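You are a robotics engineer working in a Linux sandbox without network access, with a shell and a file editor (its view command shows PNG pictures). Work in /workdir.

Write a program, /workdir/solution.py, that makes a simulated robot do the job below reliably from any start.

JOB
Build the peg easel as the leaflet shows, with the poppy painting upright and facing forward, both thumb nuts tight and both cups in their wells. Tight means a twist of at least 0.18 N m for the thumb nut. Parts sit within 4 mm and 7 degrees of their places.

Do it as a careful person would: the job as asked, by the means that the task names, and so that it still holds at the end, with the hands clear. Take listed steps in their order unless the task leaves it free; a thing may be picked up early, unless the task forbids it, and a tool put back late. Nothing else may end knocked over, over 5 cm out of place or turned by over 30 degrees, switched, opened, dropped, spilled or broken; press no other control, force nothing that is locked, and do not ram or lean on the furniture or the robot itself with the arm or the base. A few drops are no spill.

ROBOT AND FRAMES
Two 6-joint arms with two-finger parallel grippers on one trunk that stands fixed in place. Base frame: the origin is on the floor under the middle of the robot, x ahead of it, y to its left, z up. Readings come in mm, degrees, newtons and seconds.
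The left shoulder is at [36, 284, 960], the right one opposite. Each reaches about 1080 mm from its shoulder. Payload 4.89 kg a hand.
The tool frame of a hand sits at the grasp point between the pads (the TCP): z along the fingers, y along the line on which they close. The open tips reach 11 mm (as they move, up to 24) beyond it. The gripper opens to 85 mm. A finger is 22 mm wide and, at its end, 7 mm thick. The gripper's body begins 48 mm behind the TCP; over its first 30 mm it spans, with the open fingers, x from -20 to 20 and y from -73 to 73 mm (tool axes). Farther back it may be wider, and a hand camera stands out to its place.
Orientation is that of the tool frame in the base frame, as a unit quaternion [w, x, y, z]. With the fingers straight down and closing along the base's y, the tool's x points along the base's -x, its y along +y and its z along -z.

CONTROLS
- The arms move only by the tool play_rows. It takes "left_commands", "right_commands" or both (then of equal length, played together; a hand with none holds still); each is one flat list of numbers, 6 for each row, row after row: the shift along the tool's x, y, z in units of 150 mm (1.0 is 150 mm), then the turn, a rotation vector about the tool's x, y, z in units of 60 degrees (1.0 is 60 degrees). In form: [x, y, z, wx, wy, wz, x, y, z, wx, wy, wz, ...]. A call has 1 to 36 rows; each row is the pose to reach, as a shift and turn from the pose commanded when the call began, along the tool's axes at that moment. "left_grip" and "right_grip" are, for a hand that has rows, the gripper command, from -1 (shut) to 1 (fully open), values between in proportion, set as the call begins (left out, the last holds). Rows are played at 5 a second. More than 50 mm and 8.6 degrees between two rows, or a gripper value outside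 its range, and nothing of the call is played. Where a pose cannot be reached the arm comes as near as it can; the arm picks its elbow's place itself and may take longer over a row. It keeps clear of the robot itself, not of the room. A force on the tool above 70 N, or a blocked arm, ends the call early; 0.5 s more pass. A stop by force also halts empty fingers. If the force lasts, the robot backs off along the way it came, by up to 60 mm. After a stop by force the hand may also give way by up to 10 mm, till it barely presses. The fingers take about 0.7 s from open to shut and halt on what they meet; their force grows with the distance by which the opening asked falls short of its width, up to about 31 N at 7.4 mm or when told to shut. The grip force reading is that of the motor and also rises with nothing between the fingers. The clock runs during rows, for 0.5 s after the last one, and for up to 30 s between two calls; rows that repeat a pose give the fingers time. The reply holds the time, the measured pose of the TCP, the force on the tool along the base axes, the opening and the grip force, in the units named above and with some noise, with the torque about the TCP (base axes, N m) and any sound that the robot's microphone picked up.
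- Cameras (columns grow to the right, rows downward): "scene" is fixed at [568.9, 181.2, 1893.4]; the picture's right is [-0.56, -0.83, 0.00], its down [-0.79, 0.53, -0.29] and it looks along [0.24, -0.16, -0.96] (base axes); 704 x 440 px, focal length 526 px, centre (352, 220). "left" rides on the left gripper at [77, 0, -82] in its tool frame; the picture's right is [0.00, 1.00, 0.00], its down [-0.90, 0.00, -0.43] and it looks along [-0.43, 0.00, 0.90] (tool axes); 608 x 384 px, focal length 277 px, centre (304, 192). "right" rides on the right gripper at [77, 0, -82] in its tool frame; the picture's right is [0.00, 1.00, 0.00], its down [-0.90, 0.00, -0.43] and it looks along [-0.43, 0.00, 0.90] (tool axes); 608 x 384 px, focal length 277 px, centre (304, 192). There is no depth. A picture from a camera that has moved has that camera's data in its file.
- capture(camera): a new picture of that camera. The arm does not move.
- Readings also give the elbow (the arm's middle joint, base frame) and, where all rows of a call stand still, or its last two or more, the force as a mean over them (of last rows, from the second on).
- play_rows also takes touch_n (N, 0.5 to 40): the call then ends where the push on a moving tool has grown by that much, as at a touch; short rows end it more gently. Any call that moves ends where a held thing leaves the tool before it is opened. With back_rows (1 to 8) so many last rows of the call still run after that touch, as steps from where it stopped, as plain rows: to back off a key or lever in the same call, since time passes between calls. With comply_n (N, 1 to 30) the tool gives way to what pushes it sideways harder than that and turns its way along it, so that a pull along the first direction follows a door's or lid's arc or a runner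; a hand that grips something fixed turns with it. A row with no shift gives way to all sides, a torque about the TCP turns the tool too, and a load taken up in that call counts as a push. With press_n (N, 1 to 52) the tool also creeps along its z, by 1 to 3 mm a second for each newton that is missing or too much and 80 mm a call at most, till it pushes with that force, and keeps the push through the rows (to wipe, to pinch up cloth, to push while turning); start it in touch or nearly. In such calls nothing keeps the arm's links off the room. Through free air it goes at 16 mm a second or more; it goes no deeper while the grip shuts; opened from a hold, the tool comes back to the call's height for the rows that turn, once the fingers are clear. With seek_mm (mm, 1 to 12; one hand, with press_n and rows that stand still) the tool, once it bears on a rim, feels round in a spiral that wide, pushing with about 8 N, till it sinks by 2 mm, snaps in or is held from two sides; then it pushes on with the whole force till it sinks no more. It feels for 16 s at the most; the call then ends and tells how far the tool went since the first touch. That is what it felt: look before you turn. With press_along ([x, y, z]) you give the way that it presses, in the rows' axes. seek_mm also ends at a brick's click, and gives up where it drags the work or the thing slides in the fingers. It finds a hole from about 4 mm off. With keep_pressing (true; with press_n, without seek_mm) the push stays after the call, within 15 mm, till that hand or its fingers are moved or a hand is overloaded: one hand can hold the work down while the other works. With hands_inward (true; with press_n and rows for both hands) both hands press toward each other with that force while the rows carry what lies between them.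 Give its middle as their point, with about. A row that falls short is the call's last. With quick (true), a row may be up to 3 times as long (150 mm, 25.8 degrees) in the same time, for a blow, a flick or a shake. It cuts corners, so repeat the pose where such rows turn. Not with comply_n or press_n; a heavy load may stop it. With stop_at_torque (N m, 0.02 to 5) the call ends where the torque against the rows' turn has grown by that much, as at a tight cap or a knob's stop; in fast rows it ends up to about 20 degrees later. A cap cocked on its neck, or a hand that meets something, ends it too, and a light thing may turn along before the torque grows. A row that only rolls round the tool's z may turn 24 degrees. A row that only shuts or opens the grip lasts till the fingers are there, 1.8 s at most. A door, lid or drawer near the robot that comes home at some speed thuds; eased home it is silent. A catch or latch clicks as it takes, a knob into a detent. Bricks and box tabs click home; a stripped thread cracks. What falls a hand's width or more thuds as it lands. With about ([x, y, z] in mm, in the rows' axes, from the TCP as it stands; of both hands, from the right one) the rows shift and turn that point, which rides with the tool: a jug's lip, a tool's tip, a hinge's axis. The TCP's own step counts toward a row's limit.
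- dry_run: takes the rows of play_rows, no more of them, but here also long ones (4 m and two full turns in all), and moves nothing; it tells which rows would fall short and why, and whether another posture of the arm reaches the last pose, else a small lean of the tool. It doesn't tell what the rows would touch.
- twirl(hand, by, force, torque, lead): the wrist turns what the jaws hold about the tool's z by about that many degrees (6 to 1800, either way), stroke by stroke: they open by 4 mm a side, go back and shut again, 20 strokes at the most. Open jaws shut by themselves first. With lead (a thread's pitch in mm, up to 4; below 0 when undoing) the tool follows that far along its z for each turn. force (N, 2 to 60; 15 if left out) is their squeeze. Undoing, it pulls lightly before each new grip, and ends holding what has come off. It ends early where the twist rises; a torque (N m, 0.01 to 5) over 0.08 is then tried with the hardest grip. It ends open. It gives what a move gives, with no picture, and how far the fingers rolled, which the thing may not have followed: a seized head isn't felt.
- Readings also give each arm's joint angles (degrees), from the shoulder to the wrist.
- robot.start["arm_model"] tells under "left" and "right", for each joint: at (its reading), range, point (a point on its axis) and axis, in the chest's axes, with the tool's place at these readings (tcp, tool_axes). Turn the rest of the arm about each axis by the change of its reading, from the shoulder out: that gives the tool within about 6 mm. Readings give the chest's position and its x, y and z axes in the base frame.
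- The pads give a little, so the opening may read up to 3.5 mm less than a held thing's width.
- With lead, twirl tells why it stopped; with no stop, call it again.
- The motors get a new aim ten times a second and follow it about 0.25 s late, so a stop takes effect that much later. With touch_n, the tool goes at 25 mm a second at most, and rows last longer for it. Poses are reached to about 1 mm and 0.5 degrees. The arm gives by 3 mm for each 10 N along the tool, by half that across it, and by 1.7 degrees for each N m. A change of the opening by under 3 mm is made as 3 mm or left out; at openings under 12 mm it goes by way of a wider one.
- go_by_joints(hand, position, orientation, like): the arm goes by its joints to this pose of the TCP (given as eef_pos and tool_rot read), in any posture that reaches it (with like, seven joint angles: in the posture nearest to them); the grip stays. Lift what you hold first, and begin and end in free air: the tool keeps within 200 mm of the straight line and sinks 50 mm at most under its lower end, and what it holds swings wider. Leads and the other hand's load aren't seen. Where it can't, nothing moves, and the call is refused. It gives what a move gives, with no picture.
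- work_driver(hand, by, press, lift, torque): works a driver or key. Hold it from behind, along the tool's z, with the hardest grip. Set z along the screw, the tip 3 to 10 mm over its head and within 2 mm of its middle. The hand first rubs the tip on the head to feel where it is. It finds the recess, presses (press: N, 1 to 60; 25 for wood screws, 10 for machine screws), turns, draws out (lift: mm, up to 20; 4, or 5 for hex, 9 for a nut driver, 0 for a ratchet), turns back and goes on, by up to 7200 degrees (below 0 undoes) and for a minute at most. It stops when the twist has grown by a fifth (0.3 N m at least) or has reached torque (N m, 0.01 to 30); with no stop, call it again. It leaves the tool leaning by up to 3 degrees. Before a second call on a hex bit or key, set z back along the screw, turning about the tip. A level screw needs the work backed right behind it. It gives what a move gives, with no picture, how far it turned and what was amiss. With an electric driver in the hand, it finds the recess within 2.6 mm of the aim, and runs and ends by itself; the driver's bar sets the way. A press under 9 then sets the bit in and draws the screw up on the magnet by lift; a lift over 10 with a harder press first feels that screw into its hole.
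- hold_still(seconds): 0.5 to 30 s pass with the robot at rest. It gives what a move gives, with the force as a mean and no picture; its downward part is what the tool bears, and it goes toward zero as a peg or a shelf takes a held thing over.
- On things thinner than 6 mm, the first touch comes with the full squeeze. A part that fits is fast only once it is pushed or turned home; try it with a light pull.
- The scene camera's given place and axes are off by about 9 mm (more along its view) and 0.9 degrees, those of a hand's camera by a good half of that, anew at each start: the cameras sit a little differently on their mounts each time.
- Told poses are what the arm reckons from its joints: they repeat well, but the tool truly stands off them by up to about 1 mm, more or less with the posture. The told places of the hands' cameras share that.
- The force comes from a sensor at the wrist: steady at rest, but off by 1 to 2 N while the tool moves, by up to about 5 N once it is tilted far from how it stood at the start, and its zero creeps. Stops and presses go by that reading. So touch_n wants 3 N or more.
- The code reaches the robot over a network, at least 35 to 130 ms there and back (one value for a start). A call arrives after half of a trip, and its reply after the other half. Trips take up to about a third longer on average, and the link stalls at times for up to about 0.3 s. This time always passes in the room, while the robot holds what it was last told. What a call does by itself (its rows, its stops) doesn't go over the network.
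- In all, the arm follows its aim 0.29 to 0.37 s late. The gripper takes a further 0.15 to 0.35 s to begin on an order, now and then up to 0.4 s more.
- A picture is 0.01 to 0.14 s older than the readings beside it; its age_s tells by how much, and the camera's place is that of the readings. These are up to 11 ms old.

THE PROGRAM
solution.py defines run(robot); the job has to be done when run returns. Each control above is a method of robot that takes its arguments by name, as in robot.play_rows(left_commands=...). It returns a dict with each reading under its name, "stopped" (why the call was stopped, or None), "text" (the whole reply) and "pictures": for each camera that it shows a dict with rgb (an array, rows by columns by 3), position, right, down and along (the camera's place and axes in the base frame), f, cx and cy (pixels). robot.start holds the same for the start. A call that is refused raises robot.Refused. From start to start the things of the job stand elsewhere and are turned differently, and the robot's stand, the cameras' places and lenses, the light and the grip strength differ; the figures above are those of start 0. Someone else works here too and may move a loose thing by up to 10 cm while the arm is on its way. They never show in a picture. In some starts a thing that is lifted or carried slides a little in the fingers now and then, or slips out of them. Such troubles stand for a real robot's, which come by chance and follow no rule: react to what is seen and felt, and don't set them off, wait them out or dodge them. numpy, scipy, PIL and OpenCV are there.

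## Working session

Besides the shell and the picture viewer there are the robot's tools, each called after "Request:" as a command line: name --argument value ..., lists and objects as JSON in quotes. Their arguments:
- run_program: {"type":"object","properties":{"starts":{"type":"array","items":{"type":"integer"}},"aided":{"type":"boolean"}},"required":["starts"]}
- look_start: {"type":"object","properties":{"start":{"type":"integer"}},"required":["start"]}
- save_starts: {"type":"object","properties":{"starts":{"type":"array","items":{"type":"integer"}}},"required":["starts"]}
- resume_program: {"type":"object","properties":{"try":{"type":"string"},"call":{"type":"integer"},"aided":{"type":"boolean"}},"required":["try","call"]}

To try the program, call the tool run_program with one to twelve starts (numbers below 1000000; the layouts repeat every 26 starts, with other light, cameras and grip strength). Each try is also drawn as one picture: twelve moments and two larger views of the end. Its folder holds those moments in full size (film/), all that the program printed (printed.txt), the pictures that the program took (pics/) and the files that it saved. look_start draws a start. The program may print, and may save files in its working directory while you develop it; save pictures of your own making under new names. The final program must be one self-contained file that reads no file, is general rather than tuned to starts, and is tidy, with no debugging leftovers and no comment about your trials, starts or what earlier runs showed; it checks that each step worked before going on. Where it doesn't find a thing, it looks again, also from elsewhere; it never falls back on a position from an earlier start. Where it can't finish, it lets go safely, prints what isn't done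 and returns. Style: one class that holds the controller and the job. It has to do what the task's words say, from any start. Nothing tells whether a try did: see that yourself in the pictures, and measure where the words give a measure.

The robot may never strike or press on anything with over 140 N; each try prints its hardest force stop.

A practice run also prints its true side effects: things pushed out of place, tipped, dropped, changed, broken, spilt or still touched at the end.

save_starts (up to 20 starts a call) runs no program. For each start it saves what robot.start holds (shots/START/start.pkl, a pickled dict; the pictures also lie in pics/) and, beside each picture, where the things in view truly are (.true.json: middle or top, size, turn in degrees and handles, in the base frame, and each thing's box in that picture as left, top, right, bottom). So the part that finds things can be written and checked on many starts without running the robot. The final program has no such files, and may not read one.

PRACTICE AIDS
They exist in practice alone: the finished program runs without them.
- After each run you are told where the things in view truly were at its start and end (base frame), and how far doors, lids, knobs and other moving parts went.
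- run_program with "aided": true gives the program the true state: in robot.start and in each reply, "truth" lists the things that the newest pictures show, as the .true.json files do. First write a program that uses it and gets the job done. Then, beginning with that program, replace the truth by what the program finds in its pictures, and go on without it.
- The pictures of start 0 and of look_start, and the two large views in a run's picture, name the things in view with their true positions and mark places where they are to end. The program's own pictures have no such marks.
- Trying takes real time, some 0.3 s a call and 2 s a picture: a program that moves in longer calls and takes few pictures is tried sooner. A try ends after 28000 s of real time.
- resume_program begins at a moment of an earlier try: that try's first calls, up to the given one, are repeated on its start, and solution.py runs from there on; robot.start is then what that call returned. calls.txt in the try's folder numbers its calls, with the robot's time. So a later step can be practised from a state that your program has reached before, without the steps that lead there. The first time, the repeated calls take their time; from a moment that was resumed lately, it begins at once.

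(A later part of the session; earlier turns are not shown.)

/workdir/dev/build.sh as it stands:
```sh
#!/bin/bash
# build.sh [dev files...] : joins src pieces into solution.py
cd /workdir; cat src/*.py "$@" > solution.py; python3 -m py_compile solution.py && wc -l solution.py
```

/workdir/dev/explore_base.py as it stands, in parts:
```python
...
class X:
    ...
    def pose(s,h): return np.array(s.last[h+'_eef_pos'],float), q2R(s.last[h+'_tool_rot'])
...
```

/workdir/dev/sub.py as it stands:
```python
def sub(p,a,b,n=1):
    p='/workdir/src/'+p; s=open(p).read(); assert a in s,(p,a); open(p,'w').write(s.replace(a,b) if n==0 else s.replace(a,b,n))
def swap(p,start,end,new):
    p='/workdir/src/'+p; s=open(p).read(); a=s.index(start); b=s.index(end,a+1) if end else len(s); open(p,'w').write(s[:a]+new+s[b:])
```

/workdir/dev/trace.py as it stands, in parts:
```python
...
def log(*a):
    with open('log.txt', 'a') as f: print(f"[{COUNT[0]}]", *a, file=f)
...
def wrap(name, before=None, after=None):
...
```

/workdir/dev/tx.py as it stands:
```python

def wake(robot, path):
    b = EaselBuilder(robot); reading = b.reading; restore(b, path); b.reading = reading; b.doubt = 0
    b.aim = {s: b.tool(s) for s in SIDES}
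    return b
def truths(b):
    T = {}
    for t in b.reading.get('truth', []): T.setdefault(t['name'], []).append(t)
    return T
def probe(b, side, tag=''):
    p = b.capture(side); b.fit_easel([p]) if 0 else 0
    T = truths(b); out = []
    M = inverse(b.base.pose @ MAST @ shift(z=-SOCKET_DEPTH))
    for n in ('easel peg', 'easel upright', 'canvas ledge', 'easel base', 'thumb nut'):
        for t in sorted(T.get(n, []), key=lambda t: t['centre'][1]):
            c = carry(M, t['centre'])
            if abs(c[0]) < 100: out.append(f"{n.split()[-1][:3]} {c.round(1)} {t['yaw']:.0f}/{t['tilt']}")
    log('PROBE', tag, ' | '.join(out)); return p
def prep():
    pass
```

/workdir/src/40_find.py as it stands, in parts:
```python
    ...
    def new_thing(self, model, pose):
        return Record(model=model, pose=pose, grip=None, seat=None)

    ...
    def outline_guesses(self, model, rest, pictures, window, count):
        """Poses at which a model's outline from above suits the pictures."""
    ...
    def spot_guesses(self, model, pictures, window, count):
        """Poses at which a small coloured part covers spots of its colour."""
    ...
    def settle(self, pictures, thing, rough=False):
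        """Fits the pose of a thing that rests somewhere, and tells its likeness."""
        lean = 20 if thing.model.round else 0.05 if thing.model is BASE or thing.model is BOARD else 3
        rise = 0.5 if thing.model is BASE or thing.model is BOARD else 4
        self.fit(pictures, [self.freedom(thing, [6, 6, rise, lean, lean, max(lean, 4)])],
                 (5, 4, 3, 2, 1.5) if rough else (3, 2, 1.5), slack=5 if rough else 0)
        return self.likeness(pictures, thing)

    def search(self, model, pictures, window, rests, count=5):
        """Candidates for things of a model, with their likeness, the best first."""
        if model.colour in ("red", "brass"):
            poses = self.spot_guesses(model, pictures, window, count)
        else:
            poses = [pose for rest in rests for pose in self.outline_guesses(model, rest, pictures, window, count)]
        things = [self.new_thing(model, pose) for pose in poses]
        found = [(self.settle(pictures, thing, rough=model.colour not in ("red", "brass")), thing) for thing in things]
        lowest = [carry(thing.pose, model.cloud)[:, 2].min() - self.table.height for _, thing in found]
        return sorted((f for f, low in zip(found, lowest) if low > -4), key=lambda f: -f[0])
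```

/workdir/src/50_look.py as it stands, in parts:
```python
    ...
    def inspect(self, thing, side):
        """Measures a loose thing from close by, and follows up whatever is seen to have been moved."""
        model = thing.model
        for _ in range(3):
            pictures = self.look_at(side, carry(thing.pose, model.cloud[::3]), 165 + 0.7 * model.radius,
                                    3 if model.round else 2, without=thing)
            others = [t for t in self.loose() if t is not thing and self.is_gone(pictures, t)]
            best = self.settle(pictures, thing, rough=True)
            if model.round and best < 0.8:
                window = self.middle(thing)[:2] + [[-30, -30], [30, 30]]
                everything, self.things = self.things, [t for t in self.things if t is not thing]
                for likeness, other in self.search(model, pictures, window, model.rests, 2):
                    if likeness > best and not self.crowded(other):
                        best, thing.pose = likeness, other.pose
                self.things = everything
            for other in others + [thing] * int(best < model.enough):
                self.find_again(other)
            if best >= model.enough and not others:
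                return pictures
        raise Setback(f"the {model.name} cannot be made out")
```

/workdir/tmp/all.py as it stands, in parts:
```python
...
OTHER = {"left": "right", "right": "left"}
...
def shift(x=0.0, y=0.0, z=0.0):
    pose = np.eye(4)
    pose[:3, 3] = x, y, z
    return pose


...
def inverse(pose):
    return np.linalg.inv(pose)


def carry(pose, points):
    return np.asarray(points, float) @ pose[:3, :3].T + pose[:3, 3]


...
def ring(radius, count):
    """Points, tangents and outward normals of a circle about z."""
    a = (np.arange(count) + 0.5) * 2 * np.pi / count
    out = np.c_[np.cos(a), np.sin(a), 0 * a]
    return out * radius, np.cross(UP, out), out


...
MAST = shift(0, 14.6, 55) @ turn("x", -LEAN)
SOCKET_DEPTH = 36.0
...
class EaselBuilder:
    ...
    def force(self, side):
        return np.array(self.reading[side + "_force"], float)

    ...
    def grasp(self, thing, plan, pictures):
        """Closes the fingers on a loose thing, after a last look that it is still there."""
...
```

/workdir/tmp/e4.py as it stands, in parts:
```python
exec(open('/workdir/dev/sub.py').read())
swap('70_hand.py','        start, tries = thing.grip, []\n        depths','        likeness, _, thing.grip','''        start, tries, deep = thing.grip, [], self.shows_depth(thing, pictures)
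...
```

```bash
cd /workdir; export OMP_NUM_THREADS=1 OPENBLAS_NUM_THREADS=1; cat > tmp/e5.py <<'EOF'
exec(open('/workdir/dev/sub.py').read())
swap('40_find.py','    def search(self',None,'''    def unstick(self, pictures, thing, likeness):
        """Fits a thing that just falls short again from poses nearby, as it may have caught on the wrong edges."""
        tries, start = [(likeness, 0, thing.pose)], thing.pose
        for hop in ring(5, 6)[0] if 0.7 * thing.model.enough < likeness < thing.model.enough + 0.05 else ():
            thing.pose = shift(*hop) @ start
            tries.append((self.settle(pictures, thing), len(tries), thing.pose))
        likeness, _, thing.pose = max(tries)
        return likeness

    def search(self, model, pictures, window, rests, count=5):
        """Candidates for things of a model, with their likeness, the best first."""
        tinted = model.colour in ("red", "brass")
        if tinted:
            poses = self.spot_guesses(model, pictures, window, count)
        else:
            poses = [pose for rest in rests for pose in self.outline_guesses(model, rest, pictures, window, count)]
        things = [self.new_thing(model, pose) for pose in poses]
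        found = sorted(((self.settle(pictures, thing, rough=not tinted), thing) for thing in things), key=lambda f: -f[0])
        found[:3] = [(self.unstick(pictures, thing, likeness), thing) for likeness, thing in found[:3]]
        lowest = [carry(thing.pose, model.cloud)[:, 2].min() - self.table.height for _, thing in found]
        return sorted((f for f, low in zip(found, lowest) if low > -4), key=lambda f: -f[0])
''')
sub('50_look.py','best = self.settle(pictures, thing, rough=True)\n','best = self.unstick(pictures, thing, self.settle(pictures, thing, rough=True))\n')
EOF
python3 tmp/e5.py
cat > dev/t1.py <<'EOF'

def run(robot):
    b = wake(robot, '/workdir/runs/017_start0/c0555_install.pkl')
    b.take_stock = lambda: 0
    b.run()
EOF
cat >> dev/trace.py <<'EOF'
def pegs(b):
    M = inverse(b.base.pose @ MAST @ shift(z=-SOCKET_DEPTH))
    return [carry(M, t['centre']).round(1).tolist() for t in b.reading.get('truth', []) if t['name'] == 'easel peg']
def st1(b, r, side, goal, gap, sink=0, **k):
    T = np.array(b.reading[side + '_torque']) @ b.aim[side][:3, :3]
    if gap > 30: log('     back t', b.reading['t'], 'j', b.reading[side + '_joint angles'][6])
    else: log('     stroke t', b.reading['t'], 'j', b.reading[side + '_joint angles'][6], 'Tz', round(T[2], 3), 'other F', b.force(OTHER[side]))
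wrap('stroke', after=st1)
wrap('choose_hands', after=lambda b, p, t: log('  hands', p.side, p.end, round(p.cost, 1), p.grasp.pose[:3, 2], p.grasp.pose[:3, 0]))
wrap('tighten', after=lambda b, r, t, p: log('  tightened', t.fast, 't', b.reading['t']))
wrap('capture', after=lambda b, r, s: b.tasks[7].done and pegs(b) and log('     pegs', b.reading['t'], pegs(b)))
EOF
dev/build.sh dev/trace.py dev/tx.py dev/t1.py
```

```text
2264 solution.py
```

Request:
resume_program --try "017_start0" --call 555 --aided true

```text
start 0: the program crashed; ended at 1004 s after 0 calls; force stops 0; side effects: none; picture: runs/024_start0/film.png
truly, at the start (base frame, mm): easel base middle [813.0, -14.0, 770.0], turned 0.0 degrees; easel upright middle [863.0, 205.0, 754.0], turned -90.0 degrees; easel peg middle [776.0, 379.0, 762.0], turned 1.0 degrees; dipper cup middle [703.0, 284.0, 759.0], turned 102.0 degrees; easel upright middle [863.0, 149.0, 754.0], turned -90.0 degrees; easel peg middle [819.0, 416.0, 748.0], turned 96.0 degrees; dipper cup middle [699.0, -348.0, 759.0], turned 149.0 degrees; canvas ledge middle [861.0, -203.0, 760.0], turned -1.0 degrees; poppy field painting middle [857.0, -387.0, 811.0], turned 179.0 degrees; top canvas holder middle [904.0, -294.0, 757.0], turned -1.0 degrees; head rail middle [900.0, 265.0, 754.0], turned 0.0 degrees; thumb nut middle [947.0, 404.0, 747.0], turned 102.0 degrees; thumb nut middle [882.0, 384.0, 747.0], turned 45.0 degrees; upright parts board middle [860.0, 245.0, 758.0], turned -90.0 degrees; ledge parts board middle [859.0, -292.0, 753.0], turned -91.0 degrees
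truly, at the end (base frame, mm): easel base middle [778.0, -8.0, 770.0], turned 90.0 degrees; easel upright middle [742.0, 52.0, 892.0], turned 90.0 degrees; dipper cup middle [703.0, 284.0, 759.0], turned 102.0 degrees; easel upright middle [742.0, -68.0, 892.0], turned 90.0 degrees; dipper cup middle [699.0, -348.0, 759.0], turned 149.0 degrees; canvas ledge middle [764.0, -8.0, 838.0], turned 90.0 degrees; poppy field painting middle [755.0, -8.0, 908.0], turned 90.0 degrees; top canvas holder middle [736.0, -8.0, 973.0], turned 90.0 degrees; head rail middle [718.0, -7.0, 1002.0], turned -91.0 degrees; ledge parts board middle [859.0, -292.0, 753.0], turned -91.0 degrees; upright parts board middle [860.0, 245.0, 758.0], turned -90.0 degrees
Traceback (most recent call last):
  File "solution.py", line 2264, in run
    b.run()
    ~~~~~^^
  File "solution.py", line 2147, in g
    try: r = f(self, *a, **k)
             ~^^^^^^^^^^^^^^^
  File "solution.py", line 2109, in run
    step()
    ~~~~^^
  File "solution.py", line 2102, in build
    self.persist(self.do, task)
    ~~~~~~~~~~~~^^^^^^^^^^^^^^^
  File "solution.py", line 2091, in persist
    return step(task)
  File "solution.py", line 2067, in do
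    self.install(task)
    ~~~~~~~~~~~~^^^^^^
  File "solution.py", line 2146, in g
    if before: before(self, *a, **k)
               ~~~~~~^^^^^^^^^^^^^^^
  File "solution.py", line 2221, in <lambda>
    wrap('install', before=lambda b, task: (log('=== install', task.model.name, 't', b.reading['t'], 'real', round(time.time() - T0)), checkpoint(b, 'install')))
                                                                                                                                       ~~~~~~~~~~^^^^^^^^^^^^^^
  File "solution.py", line 2172, in checkpoint
    with open(f'c{COUNT[0]:04d}_{tag}.pkl', 'wb') as f: Pk(f).dump((state(b), COUNT[0], extra))
                                                        ~~~~~~~~~~^^^^^^^^^^^^^^^^^^^^^^^^^^^^^
AttributeError: Can't get local object 'run.<locals>.<lambda>'
```

```bash
cd /workdir; sed -i 's/    b.take_stock = lambda: 0/    EaselBuilder.take_stock = lambda s: 0/' dev/t1.py; dev/build.sh dev/trace.py dev/tx.py dev/t1.py
```

```text
2264 solution.py
```

Request:
resume_program --try "017_start0" --call 555 --aided true

```text
start 0: the program ran to its end; ended at 1746 s after 392 calls; force stops 0; side effects: none; picture: runs/025_start0/film.png
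truly, at the start (base frame, mm): easel base middle [813.0, -14.0, 770.0], turned 0.0 degrees; easel upright middle [863.0, 205.0, 754.0], turned -90.0 degrees; easel peg middle [776.0, 379.0, 762.0], turned 1.0 degrees; dipper cup middle [703.0, 284.0, 759.0], turned 102.0 degrees; easel upright middle [863.0, 149.0, 754.0], turned -90.0 degrees; easel peg middle [819.0, 416.0, 748.0], turned 96.0 degrees; dipper cup middle [699.0, -348.0, 759.0], turned 149.0 degrees; canvas ledge middle [861.0, -203.0, 760.0], turned -1.0 degrees; poppy field painting middle [857.0, -387.0, 811.0], turned 179.0 degrees; top canvas holder middle [904.0, -294.0, 757.0], turned -1.0 degrees; head rail middle [900.0, 265.0, 754.0], turned 0.0 degrees; thumb nut middle [947.0, 404.0, 747.0], turned 102.0 degrees; thumb nut middle [882.0, 384.0, 747.0], turned 45.0 degrees; upright parts board middle [860.0, 245.0, 758.0], turned -90.0 degrees; ledge parts board middle [859.0, -292.0, 753.0], turned -91.0 degrees
truly, at the end (base frame, mm): easel base middle [778.0, -8.0, 770.0], turned 90.0 degrees; easel upright middle [743.0, 53.0, 892.0], turned 89.0 degrees; dipper cup middle [856.0, 37.0, 775.0], turned 159.0 degrees; easel upright middle [742.0, -67.0, 892.0], turned 89.0 degrees; dipper cup middle [856.0, -54.0, 775.0], turned 104.0 degrees; canvas ledge middle [765.0, -7.0, 838.0], turned 89.0 degrees; poppy field painting middle [756.0, -8.0, 908.0], turned 89.0 degrees; top canvas holder middle [736.0, -8.0, 973.0], turned 89.0 degrees; head rail middle [718.0, -6.0, 1002.0], turned -91.0 degrees; thumb nut middle [717.0, 53.0, 1017.0], turned -40.0 degrees; thumb nut middle [716.0, -67.0, 1017.0], turned 33.0 degrees
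The easel is built.
```

```bash
cd /workdir; cut -c1-215 runs/025_start0/log.txt | grep -v "fit base\|grip2\|pegs" | head -150; grep pegs runs/025_start0/log.txt | cut -c1-100
```

```text
[555] === install nut t 1004.5 real 0
[563] inspect left nut [882.41 383.23 747.43] yaw -16.3 tilt 5.9 like 0.82 3
[563] grasp left nut cost 3.1 open 40 tip [0. 0. 3.] z [ 0.  0. -1.] x [-1.  0. -0.] 
[569]     l  {'touch_n': 6} pos [883.8 385.9 769.5] F [-0.6 -0.9  4. ] T [ 0.14 -0.04  0.02] gap 39.9  
[570]     l  {'left_grip': -1.0} pos [884.5 385.9 770.1] F [ 2.1 -0.7  6. ] T [ 0.14 -0.07  0.01] gap 25.7  
[570]   SHORT left [883.7  384.89 766.99] (np.float64(3.3697537802495074), np.float64(0.37476443321862246))
[572]   grip like 0.78 change [ 0.86  0.13  0.75  0.2   4.61 -0.02]
[575]   grip like 0.82 change [ 0.21 -0.04  0.17 -0.18  0.77  0.02]
[593]   aligned [-0.04 -0.36 -0.35  0.06  0.93  0.08]
[594]     l  {'touch_n': 5} pos [ 707.5  -68.5 1053.5] F [ 0.4 -0.8  0.9] T [0.18 0.07 0.03] gap 25.1 stopped in row 4 (left hand): TOUCH 
[594]   left 17.1
[597]     l  {'press_n': 8, 'press_along': [0.06, 0.02, 1.0]} pos [ 707.8  -68.6 1053.3] F [-1.  -0.9  7.3] T [0.21 0.08 0.05] gap 25.1  
[600]   entered False 15.0
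[627]   aligned [-1.19 -0.8   0.4  -0.22 -1.13 -0.08]
[628]     l  {'touch_n': 5} pos [ 706.7  -63.9 1052.1] F [ 0.6 -1.4  0.2] T [0.24 0.09 0.05] gap 25.1 stopped in row 6 (left hand): TOUCH 
[628]   left 15.4
[631]     l  {'press_n': 8, 'press_along': [0.11, 0.0, 0.99], 'seek_mm': 3} pos [ 708.9  -65.8 1043.7] F [0.1 0.  9.2] T [ 0.21 -0.01  0.07] gap 25.1  {'the left tool went since the first touch': [0.7, -2.1, -1.1]}
[634]   entered True 7.3
[635]     l  {'touch_n': 6} pos [ 708.9  -65.9 1043.7] F [-0.2 -0.5  8.9] T [0.2  0.17 0.03] gap 25.1  
[636]   left 7.4
[638]   SHORT left [ 698.04  -60.18 1092.15] (np.float64(4.022217006439496), np.float64(0.11383430150223657))
[643] EXAMINED nut like 0.77 height 7.5 miss [1.2] lean 3.0 not home
[643]     TRUE thumb nut [947.0, 404.0, 747.0] 102.0 0 on mast [ 411.6 -167.   -50.3]
[643]     TRUE thumb nut [714.0, -68.0, 1023.0] 45.0 12 on mast [-60.2   1.  269.8]
[643]   hands right 1 0.5 [-0.87  0.   -0.48] [-0.48  0.    0.87]
[647]   SHORT left [ 761.79   86.08 1172.21] (np.float64(3.432145292790122), np.float64(0.35567390060167037))
[652]   SHORT right [ 700.77  -70.58 1091.5 ] (np.float64(3.9945380189003945), np.float64(0.6264646984292203))
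[657]     l  {'touch_n': 6} pos [765.2  97.5 839. ] F [ 1.  -1.7 -1.1] T [ 0.06  0.03 -0.06] gap 68.3  
[659]     r  {'touch_n': 6} pos [ 710.2  -68.8 1046.4] F [0.2 0.2 0.6] T [-0.04  0.02  0.  ] gap 34.0  
[660]      back t 1166.0 j -167.1
[661]     l  {'left_grip': -1.0} pos [765.2  97.8 839.1] F [ 1.3 -1.3 -1.3] T [ 0.02  0.07 -0.1 ] gap 54.1  
[663]     r  {'stop_at_torque': 0.12, 'right_grip': -0.51} pos [ 710.6  -68.6 1045.1] F [ 1.3 -0.1 -0.4] T [0.04 0.09 0.02] gap 25.1  
[663]      stroke t 1173.9 j 166.8 Tz -0.011 other F [ 1.1 -1.2 -3.9]
[664]      back t 1177.9 j -167.4
[665]     r  {'stop_at_torque': 0.12, 'right_grip': -0.51} pos [ 710.5  -68.8 1044.1] F [ 0.6 -0.2 -0.2] T [0.08 0.14 0.04] gap 25.1  
[665]      stroke t 1182.4 j 167.1 Tz -0.022 other F [ 1.1 -1.4 -3.6]
[666]      back t 1186.5 j -167.0
[667]     r  {'stop_at_torque': 0.12, 'right_grip': -0.51} pos [ 711.   -68.4 1042.9] F [0.3 0.1 0. ] T [0.06 0.12 0.03] gap 25.1  
[667]      stroke t 1192.2 j 167.1 Tz -0.016 other F [ 0.9 -1.2 -3.9]
[668]      back t 1196.3 j -167.0
[669]     r  {'stop_at_torque': 0.12, 'right_grip': -0.51} pos [ 710.8  -68.7 1042.3] F [ 1.2 -0.6  1.3] T [0.03 0.11 0.04] gap 25.1  
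[669]      stroke t 1201.4 j 166.8 Tz -0.032 other F [ 0.9 -1.7 -3.8]
[670]      back t 1205.3 j -167.1
[671]     r  {'stop_at_torque': 0.12, 'right_grip': -0.51} pos [ 710.9  -68.6 1041.3] F [ 0.5 -0.2 -0.8] T [0.02 0.1  0.02] gap 25.1  
[671]      stroke t 1211.3 j 166.8 Tz -0.015 other F [ 0.8 -1.5 -3.6]
[672]      back t 1215.4 j -167.3
[673]     r  {'stop_at_torque': 0.12, 'right_grip': -0.51} pos [ 711.4  -68.3 1040.7] F [ 0.8  0.3 -0.4] T [-0.03  0.14  0.01] gap 25.1  
[673]      stroke t 1220.0 j 167.0 Tz -0.015 other F [ 0.8 -1.5 -3.5]
[674]      back t 1224.1 j -167.1
[675]     r  {'stop_at_torque': 0.12, 'right_grip': -0.51} pos [ 711.1  -68.6 1040.3] F [ 0.1 -0.9  0.1] T [0.1  0.1  0.03] gap 25.1 stopped in row 11 (right hand): the torque grew by the amount asked 
[675]      stroke t 1227.4 j 30.7 Tz -0.007 other F [ 0.9 -1.2 -2.5]
[676]     r twirl {'hand': 'right', 'by': 360, 'force': 15, 'torque': 0.27, 'lead': 0.0} pos [ 711.2  -68.8 1040.4] F [ 0.6 -0.1 -0.5] T [0.   0.06 0.  ] gap 38.3 the twist at the wrist rose to the torque asked for 
[681]   tightened True t 1247.8
[686] EXAMINED nut like 0.81 height -0.2 miss [0.6] lean 0.6 HOME
[686]     TRUE thumb nut [716.0, -68.0, 1017.0] 34.0 12 on mast [-61.6   0.6 262.6]
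[686] === install nut t 1255.7 real 420
[695] inspect left nut [947.18 403.45 746.84] yaw -28.0 tilt 1.0 like 0.77 3
[695] grasp left nut cost 2.6 open 40 tip [0. 0. 3.] z [ 0.  0. -1.] x [1. 0. 0.] 
[701]     l  {'touch_n': 6} pos [947.5 403.9 766.8] F [ 0.9 -1.3  1.3] T [0.2  0.1  0.01] gap 39.6  
[702]     l  {'left_grip': -1.0} pos [947.5 403.9 766.9] F [ 0.8 -0.9  1.7] T [0.17 0.11 0.  ] gap 26.1  
[704]   grip like 0.8 change [-0.11  0.64 -0.07 -0.09  1.26  0.  ]
[707]   grip like 0.86 change [-0.07 -0.04 -0.05  0.08 -0.01  0.  ]
[725]   aligned [ 0.05 -0.07 -1.1  -0.08 -0.47  0.  ]
[726]     l  {'touch_n': 5} pos [ 708.4   51.7 1050.2] F [ 0.7 -1.2  1.3] T [0.18 0.11 0.03] gap 26.1 stopped in row 5 (left hand): TOUCH 
[726]   left 15.1
[729]     l  {'press_n': 8, 'press_along': [0.05, -0.01, 1.0]} pos [ 708.6   51.2 1050.1] F [-0.7 -1.   7.8] T [0.27 0.12 0.06] gap 26.1  
[732]   entered False 14.0
[748]   aligned [-0.02 -0.57 -0.34 -0.3   0.01  0.3 ]
[749]     l  {'touch_n': 5} pos [ 708.5   51.2 1050.2] F [ 0.7 -1.1  0.9] T [0.2  0.16 0.05] gap 26.1 stopped in row 4 (left hand): TOUCH 
[749]   left 17.2
[752]     l  {'press_n': 8, 'press_along': [0.07, -0.02, 1.0], 'seek_mm': 3} pos [ 710.8   52.  1048.8] F [-1.4 -0.9  7.9] T [0.19 0.09 0.04] gap 26.1  {'the left tool went since the first touch': [2.5, 1.0, -1.4]}
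[755]   entered False 14.3
[783]   aligned [-0.13 -0.08  0.06 -0.06  2.46 -0.09]
[784]     l  {'touch_n': 5} pos [ 711.    54.5 1040.9] F [ 0.9 -1.4 -0.2] T [0.18 0.15 0.06] gap 25.7  
[784]   left 7.7
[786]   entered True 6.4
[787]     l  {'touch_n': 6} pos [ 711.8   55.6 1040.9] F [-0.4 -1.3  4.7] T [0.25 0.12 0.03] gap 25.7  
[788]   left 6.8
[796] EXAMINED nut like 0.79 height 5.4 miss [2.2] lean 1.9 not home
[796]     TRUE thumb nut [715.0, 53.0, 1023.0] -26.0 12 on mast [ 61.1  -0.5 269.4]
[796]     TRUE thumb nut [715.0, -67.0, 1017.0] 33.0 12 on mast [-58.9   0.3 263.7]
[796]   hands left -1 0.4 [ 0.87  0.   -0.48] [0.48 0.   0.87]
[808]     r  {'touch_n': 6} pos [ 764.4 -112.2  838.2] F [ 0.6 -3.3 -0.3] T [0.26 0.06 0.22] gap 68.0  
[810]     l  {'touch_n': 6} pos [ 711.8   53.6 1044. ] F [ 0.4 -1.5  1.1] T [0.2  0.08 0.06] gap 34.3  
[811]      back t 1454.5 j 166.9
[812]     r  {'right_grip': -1.0} pos [ 764.4 -112.4  837.4] F [ 0.7 -3.5 -0.4] T [0.28 0.06 0.28] gap 54.1  
[814]     l  {'stop_at_torque': 0.12, 'left_grip': -0.51} pos [ 712.2   53.  1043. ] F [ 0.8 -0.9  0.7] T [0.09 0.07 0.06] gap 25.1  
[814]      stroke t 1461.5 j -167.5 Tz -0.04 other F [ 0.7 -3.1 -3.4]
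[815]      back t 1465.5 j 166.8
[816]     l  {'stop_at_torque': 0.12, 'left_grip': -0.51} pos [ 712.3   52.9 1041.8] F [ 1.1 -1.8  0.7] T [0.17 0.07 0.07] gap 25.1  
[816]      stroke t 1469.6 j -167.4 Tz -0.034 other F [ 0.5 -2.9 -3. ]
[817]      back t 1473.6 j 167.1
[818]     l  {'stop_at_torque': 0.12, 'left_grip': -0.51} pos [ 712.1   53.  1041.2] F [ 0.8 -1.6  0.9] T [0.08 0.11 0.02] gap 25.1  
[818]      stroke t 1478.3 j -167.4 Tz -0.003 other F [ 0.8 -2.9 -3.2]
[819]      back t 1482.3 j 166.6
[820]     l  {'stop_at_torque': 0.12, 'left_grip': -0.51} pos [ 712.2   53.4 1039.9] F [ 0.5 -2.1  0.9] T [0.09 0.07 0.05] gap 25.1  
[820]      stroke t 1486.8 j -167.2 Tz -0.031 other F [ 0.4 -2.9 -3.1]
[821]      back t 1491.0 j 166.6
[822]     l  {'stop_at_torque': 0.12, 'left_grip': -0.51} pos [ 712.6   52.8 1039. ] F [ 0.5 -1.6  0.9] T [0.06 0.16 0.02] gap 25.1  
[822]      stroke t 1495.5 j -167.4 Tz -0.007 other F [ 0.7 -3.  -2.7]
[823]      back t 1499.5 j 167.0
[824]     l  {'stop_at_torque': 0.12, 'left_grip': -0.51} pos [ 712.5   53.  1038.4] F [ 0.7 -1.5  1.1] T [0.07 0.12 0.04] gap 25.1  
[824]      stroke t 1503.6 j -167.4 Tz -0.025 other F [ 0.7 -2.8 -2.7]
[825]      back t 1507.7 j 166.6
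[826]     l  {'stop_at_torque': 0.12, 'left_grip': -0.51} pos [ 712.6   53.3 1038.3] F [ 0.7 -1.   0.8] T [ 0.19  0.06 -0.14] gap 25.1 stopped in row 11 (left hand): the torque grew by the amount asked 
[826]      stroke t 1511.3 j -29.1 Tz 0.176 other F [ 0.8 -3.1 -1.9]
[827]     l twirl {'hand': 'left', 'by': 360, 'force': 15, 'torque': 0.27, 'lead': 0.0} pos [ 712.8   53.2 1038.3] F [ 0.6 -1.1  0.7] T [0.16 0.07 0.04] gap 38.3 the twist at the wrist rose to the torque asked for {
[832]   tightened True t 1530.6
[837] EXAMINED nut like 0.74 height -0.9 miss [1.3] lean 3.3 HOME
[837]     TRUE thumb nut [717.0, 53.0, 1017.0] -40.0 12 on mast [ 60.7  -0.1 262.9]
[837]     TRUE thumb nut [716.0, -67.0, 1017.0] 33.0 12 on mast [-59.3  -0.1 263.3]
[837] === install cup t 1537.6 real 896
[844] inspect right cup [ 699.42 -348.25  759.06] yaw -3.8 tilt 18.6 like 0.74 3
[844] grasp right cup cost 3.4 open 48 tip [-1.39  0.   15.39] z [-0.17  0.   -0.98] x [-0.98  0.    0.17] 
[850]     r  {'touch_n': 6} pos [ 694.4 -347.8  781.6] F [-0.3 -0.7  1. ] T [ 0.09 -0.05  0.01] gap 48.5  
[851]     r  {'right_grip': -1.0} pos [ 694.4 -347.9  781.7] F [-0.2 -0.8  1.1] T [ 0.1  -0.03  0.02] gap 34.6  
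[853]   grip like 0.79 change [-0.86  0.52 -0.67 -0.34 -0.51 -0.05]
[856]   grip like 0.68 change [-0.05  0.14 -0.02  0.01 -0.11  0.  ]
[858]   SHORT left [874.42  50.6  871.49] (np.float64(3.0194214255829706), np.float64(0.49549164525402634))
[871]   aligned [-0.07 -0.06 -0.07 -0.11  0.12 -0.03]
[872]     r  {'touch_n': 5} pos [857.5 -55.5 801.2] F [ 0.  -0.8  0.2] T [ 0.06 -0.04  0.02] gap 34.6  
[872]   left 3.9
[874]   entered True 3.5
[875]     r  {'touch_n': 6} pos [857.9 -55.3 798.1] F [-0.5 -0.4  6. ] T [-0.05  0.05  0.02] gap 34.6  
[876]   left 0.7
[884] EXAMINED cup like 0.88 height 0.2 miss [0.4] lean 0.2 HOME
[884]     TRUE dipper cup [697.0, 281.0, 759.0] 102.0 20 on mast [286.5  75.9  13.4]
[884]     TRUE dipper cup [856.0, -54.0, 775.0] 104.0 0 on mast [-46.8 -86.5  -3.2]
[884] === install cup t 1626.7 real 992
[891] inspect left cup [697.07 280.54 758.93] yaw 0.0 tilt 19.0 like 0.84 3
[891] grasp left cup cost 3.9 open 48 tip [-1.39  0.   15.39] z [-0.17  0.   -0.98] x [-0.98  0.    0.17] 
[897]     l  {'touch_n': 6} pos [692.  281.1 781.9] F [ 0.9 -0.6  1.2] T [0.08 0.13 0.02] gap 47.9  
[898]     l  {'left_grip': -1.0} pos [692.  281.1 782. ] F [ 0.8 -0.5  1.2] T [0.04 0.13 0.02] gap 34.0  
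[900]   grip like 0.82 change [ 0.06  0.33  0.08 -0.27 -0.89 -0.04]
[903]   grip like 0.69 change [-0.06 -0.11 -0.01 -0.35  0.14 -0.07]
[926]   aligned [ 0.58  0.07 -0.39  0.45 -0.1   0.41]
[927]     l  {'touch_n': 5} pos [857.7  40.4 802.1] F [ 0.7 -1.4  0.3] T [0.22 0.07 0.  ] gap 34.0  
[927]   left 4.2
[929]   entered True 4.0
[930]     l  {'touch_n': 6} pos [858.   40.4 798.3] F [ 0.4 -1.1  0.5] T [0.18 0.02 0.01] gap 34.0 stopped in row 3 (left hand): TOUCH 
[930]   left 0.5
[938] EXAMINED cup like 0.75 height 0.3 miss [0.5] lean 0.4 HOME
[938]     TRUE dipper cup [856.0, 37.0, 775.0] 159.0 0 on mast [ 45.4 -86.4  -3.2]
[938]     TRUE dipper cup [856.0, -54.0, 775.0] 104.0 0 on mast [-45.6 -86.9  -3.2]
[938] review
[943] reviewed [True, True, True, True, True, True, True, True, True, True, True, True]
[947] PRINT The easel is built.
[947] END t 1746.4 real 1111 pics 122
[695]      pegs 1271.5 [[58.5, -6.1, 55.9], [-61.5, -7.1, 55.6]]
[717]      pegs 1309.1 [[60.1, -5.6, 56.6]]
[720]      pegs 1312.7 [[60.5, -5.5, 56.8]]
[721]      pegs 1312.7 [[60.5, -5.5, 56.8]]
[724]      pegs 1316.1 [[60.4, -5.3, 56.6]]
[725]      pegs 1316.1 [[60.4, -5.3, 56.6]]
[727]      pegs 1318.2 [[60.3, -5.6, 56.2]]
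[728]      pegs 1318.2 [[60.3, -5.6, 56.2]]
[731]      pegs 1321.4 [[59.4, -5.3, 55.4]]
[732]      pegs 1321.4 [[59.4, -5.3, 55.4]]
[737]      pegs 1332.4 [[59.3, -5.3, 56.6]]
[744]      pegs 1343.5 [[59.3, -5.4, 56.8]]
[747]      pegs 1347.2 [[59.0, -5.7, 56.9]]
[748]      pegs 1347.2 [[59.0, -5.7, 56.9]]
[750]      pegs 1349.2 [[58.9, -5.4, 56.9]]
[751]      pegs 1349.2 [[58.9, -5.4, 56.9]]
[754]      pegs 1368.2 [[60.0, -6.3, 56.2]]
[755]      pegs 1368.2 [[60.0, -6.3, 56.2]]
[760]      pegs 1378.4 [[60.0, -6.2, 56.7]]
[861]      pegs 1580.2 [[59.4, -7.4, 55.9], [-59.6, -8.4, 56.1]]
[870]      pegs 1607.0 [[59.2, -6.3, 55.8], [-59.8, -7.6, 55.8]]
[871]      pegs 1607.0 [[59.2, -6.3, 55.8], [-59.8, -7.6, 55.8]]
[873]      pegs 1609.8 [[59.6, -6.4, 55.9], [-59.4, -7.6, 56.0]]
[874]      pegs 1609.8 [[59.6, -6.4, 55.9], [-59.4, -7.6, 56.0]]
[881]      pegs 1620.7 [[59.2, -6.4, 56.2], [-59.8, -6.5, 56.3]]
[884]      pegs 1626.7 [[59.2, -6.4, 56.2], [-59.8, -6.5, 56.3]]
[887]      pegs 1634.2 [[58.5, -6.8, 55.1], [-60.5, -7.1, 55.6]]
[889]      pegs 1637.8 [[58.5, -6.8, 55.1], [-60.5, -7.1, 55.6]]
[891]      pegs 1640.7 [[58.5, -6.8, 55.1], [-60.5, -7.1, 55.6]]
[895]      pegs 1650.5 [[58.5, -6.8, 55.1], [-60.5, -7.1, 55.6]]
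[900]      pegs 1656.7 [[58.5, -6.8, 55.1], [-60.5, -7.1, 55.6]]
[903]      pegs 1662.9 [[58.5, -6.8, 55.1], [-60.5, -7.1, 55.6]]
[908]      pegs 1675.5 [[58.5, -6.8, 55.1], [-60.5, -7.1, 55.6]]
[909]      pegs 1675.5 [[58.5, -6.8, 55.1], [-60.5, -7.1, 55.6]]
[917]      pegs 1699.4 [[59.8, -7.6, 55.4], [-59.2, -7.5, 55.4]]
[918]      pegs 1699.4 [[59.8, -7.6, 55.4], [-59.2, -7.5, 55.4]]
[921]      pegs 1702.7 [[59.4, -7.6, 55.8], [-59.6, -7.5, 55.6]]
[922]      pegs 1702.7 [[59.4, -7.6, 55.8], [-59.6, -7.5, 55.6]]
[925]      pegs 1705.9 [[59.5, -7.7, 55.6], [-59.5, -7.6, 55.5]]
[926]      pegs 1705.9 [[59.5, -7.7, 55.6], [-59.5, -7.6, 55.5]]
[928]      pegs 1708.4 [[59.4, -7.7, 55.9], [-59.6, -7.5, 55.8]]
[929]      pegs 1708.4 [[59.4, -7.7, 55.9], [-59.6, -7.5, 55.8]]
[935]      pegs 1717.9 [[59.6, -7.6, 56.0], [-59.4, -8.3, 55.5]]
[938]      pegs 1723.8 [[59.6, -7.6, 56.0], [-59.4, -8.3, 55.5]]
[940]      pegs 1727.0 [[60.0, -7.6, 55.2], [-59.0, -8.3, 55.2]]
```

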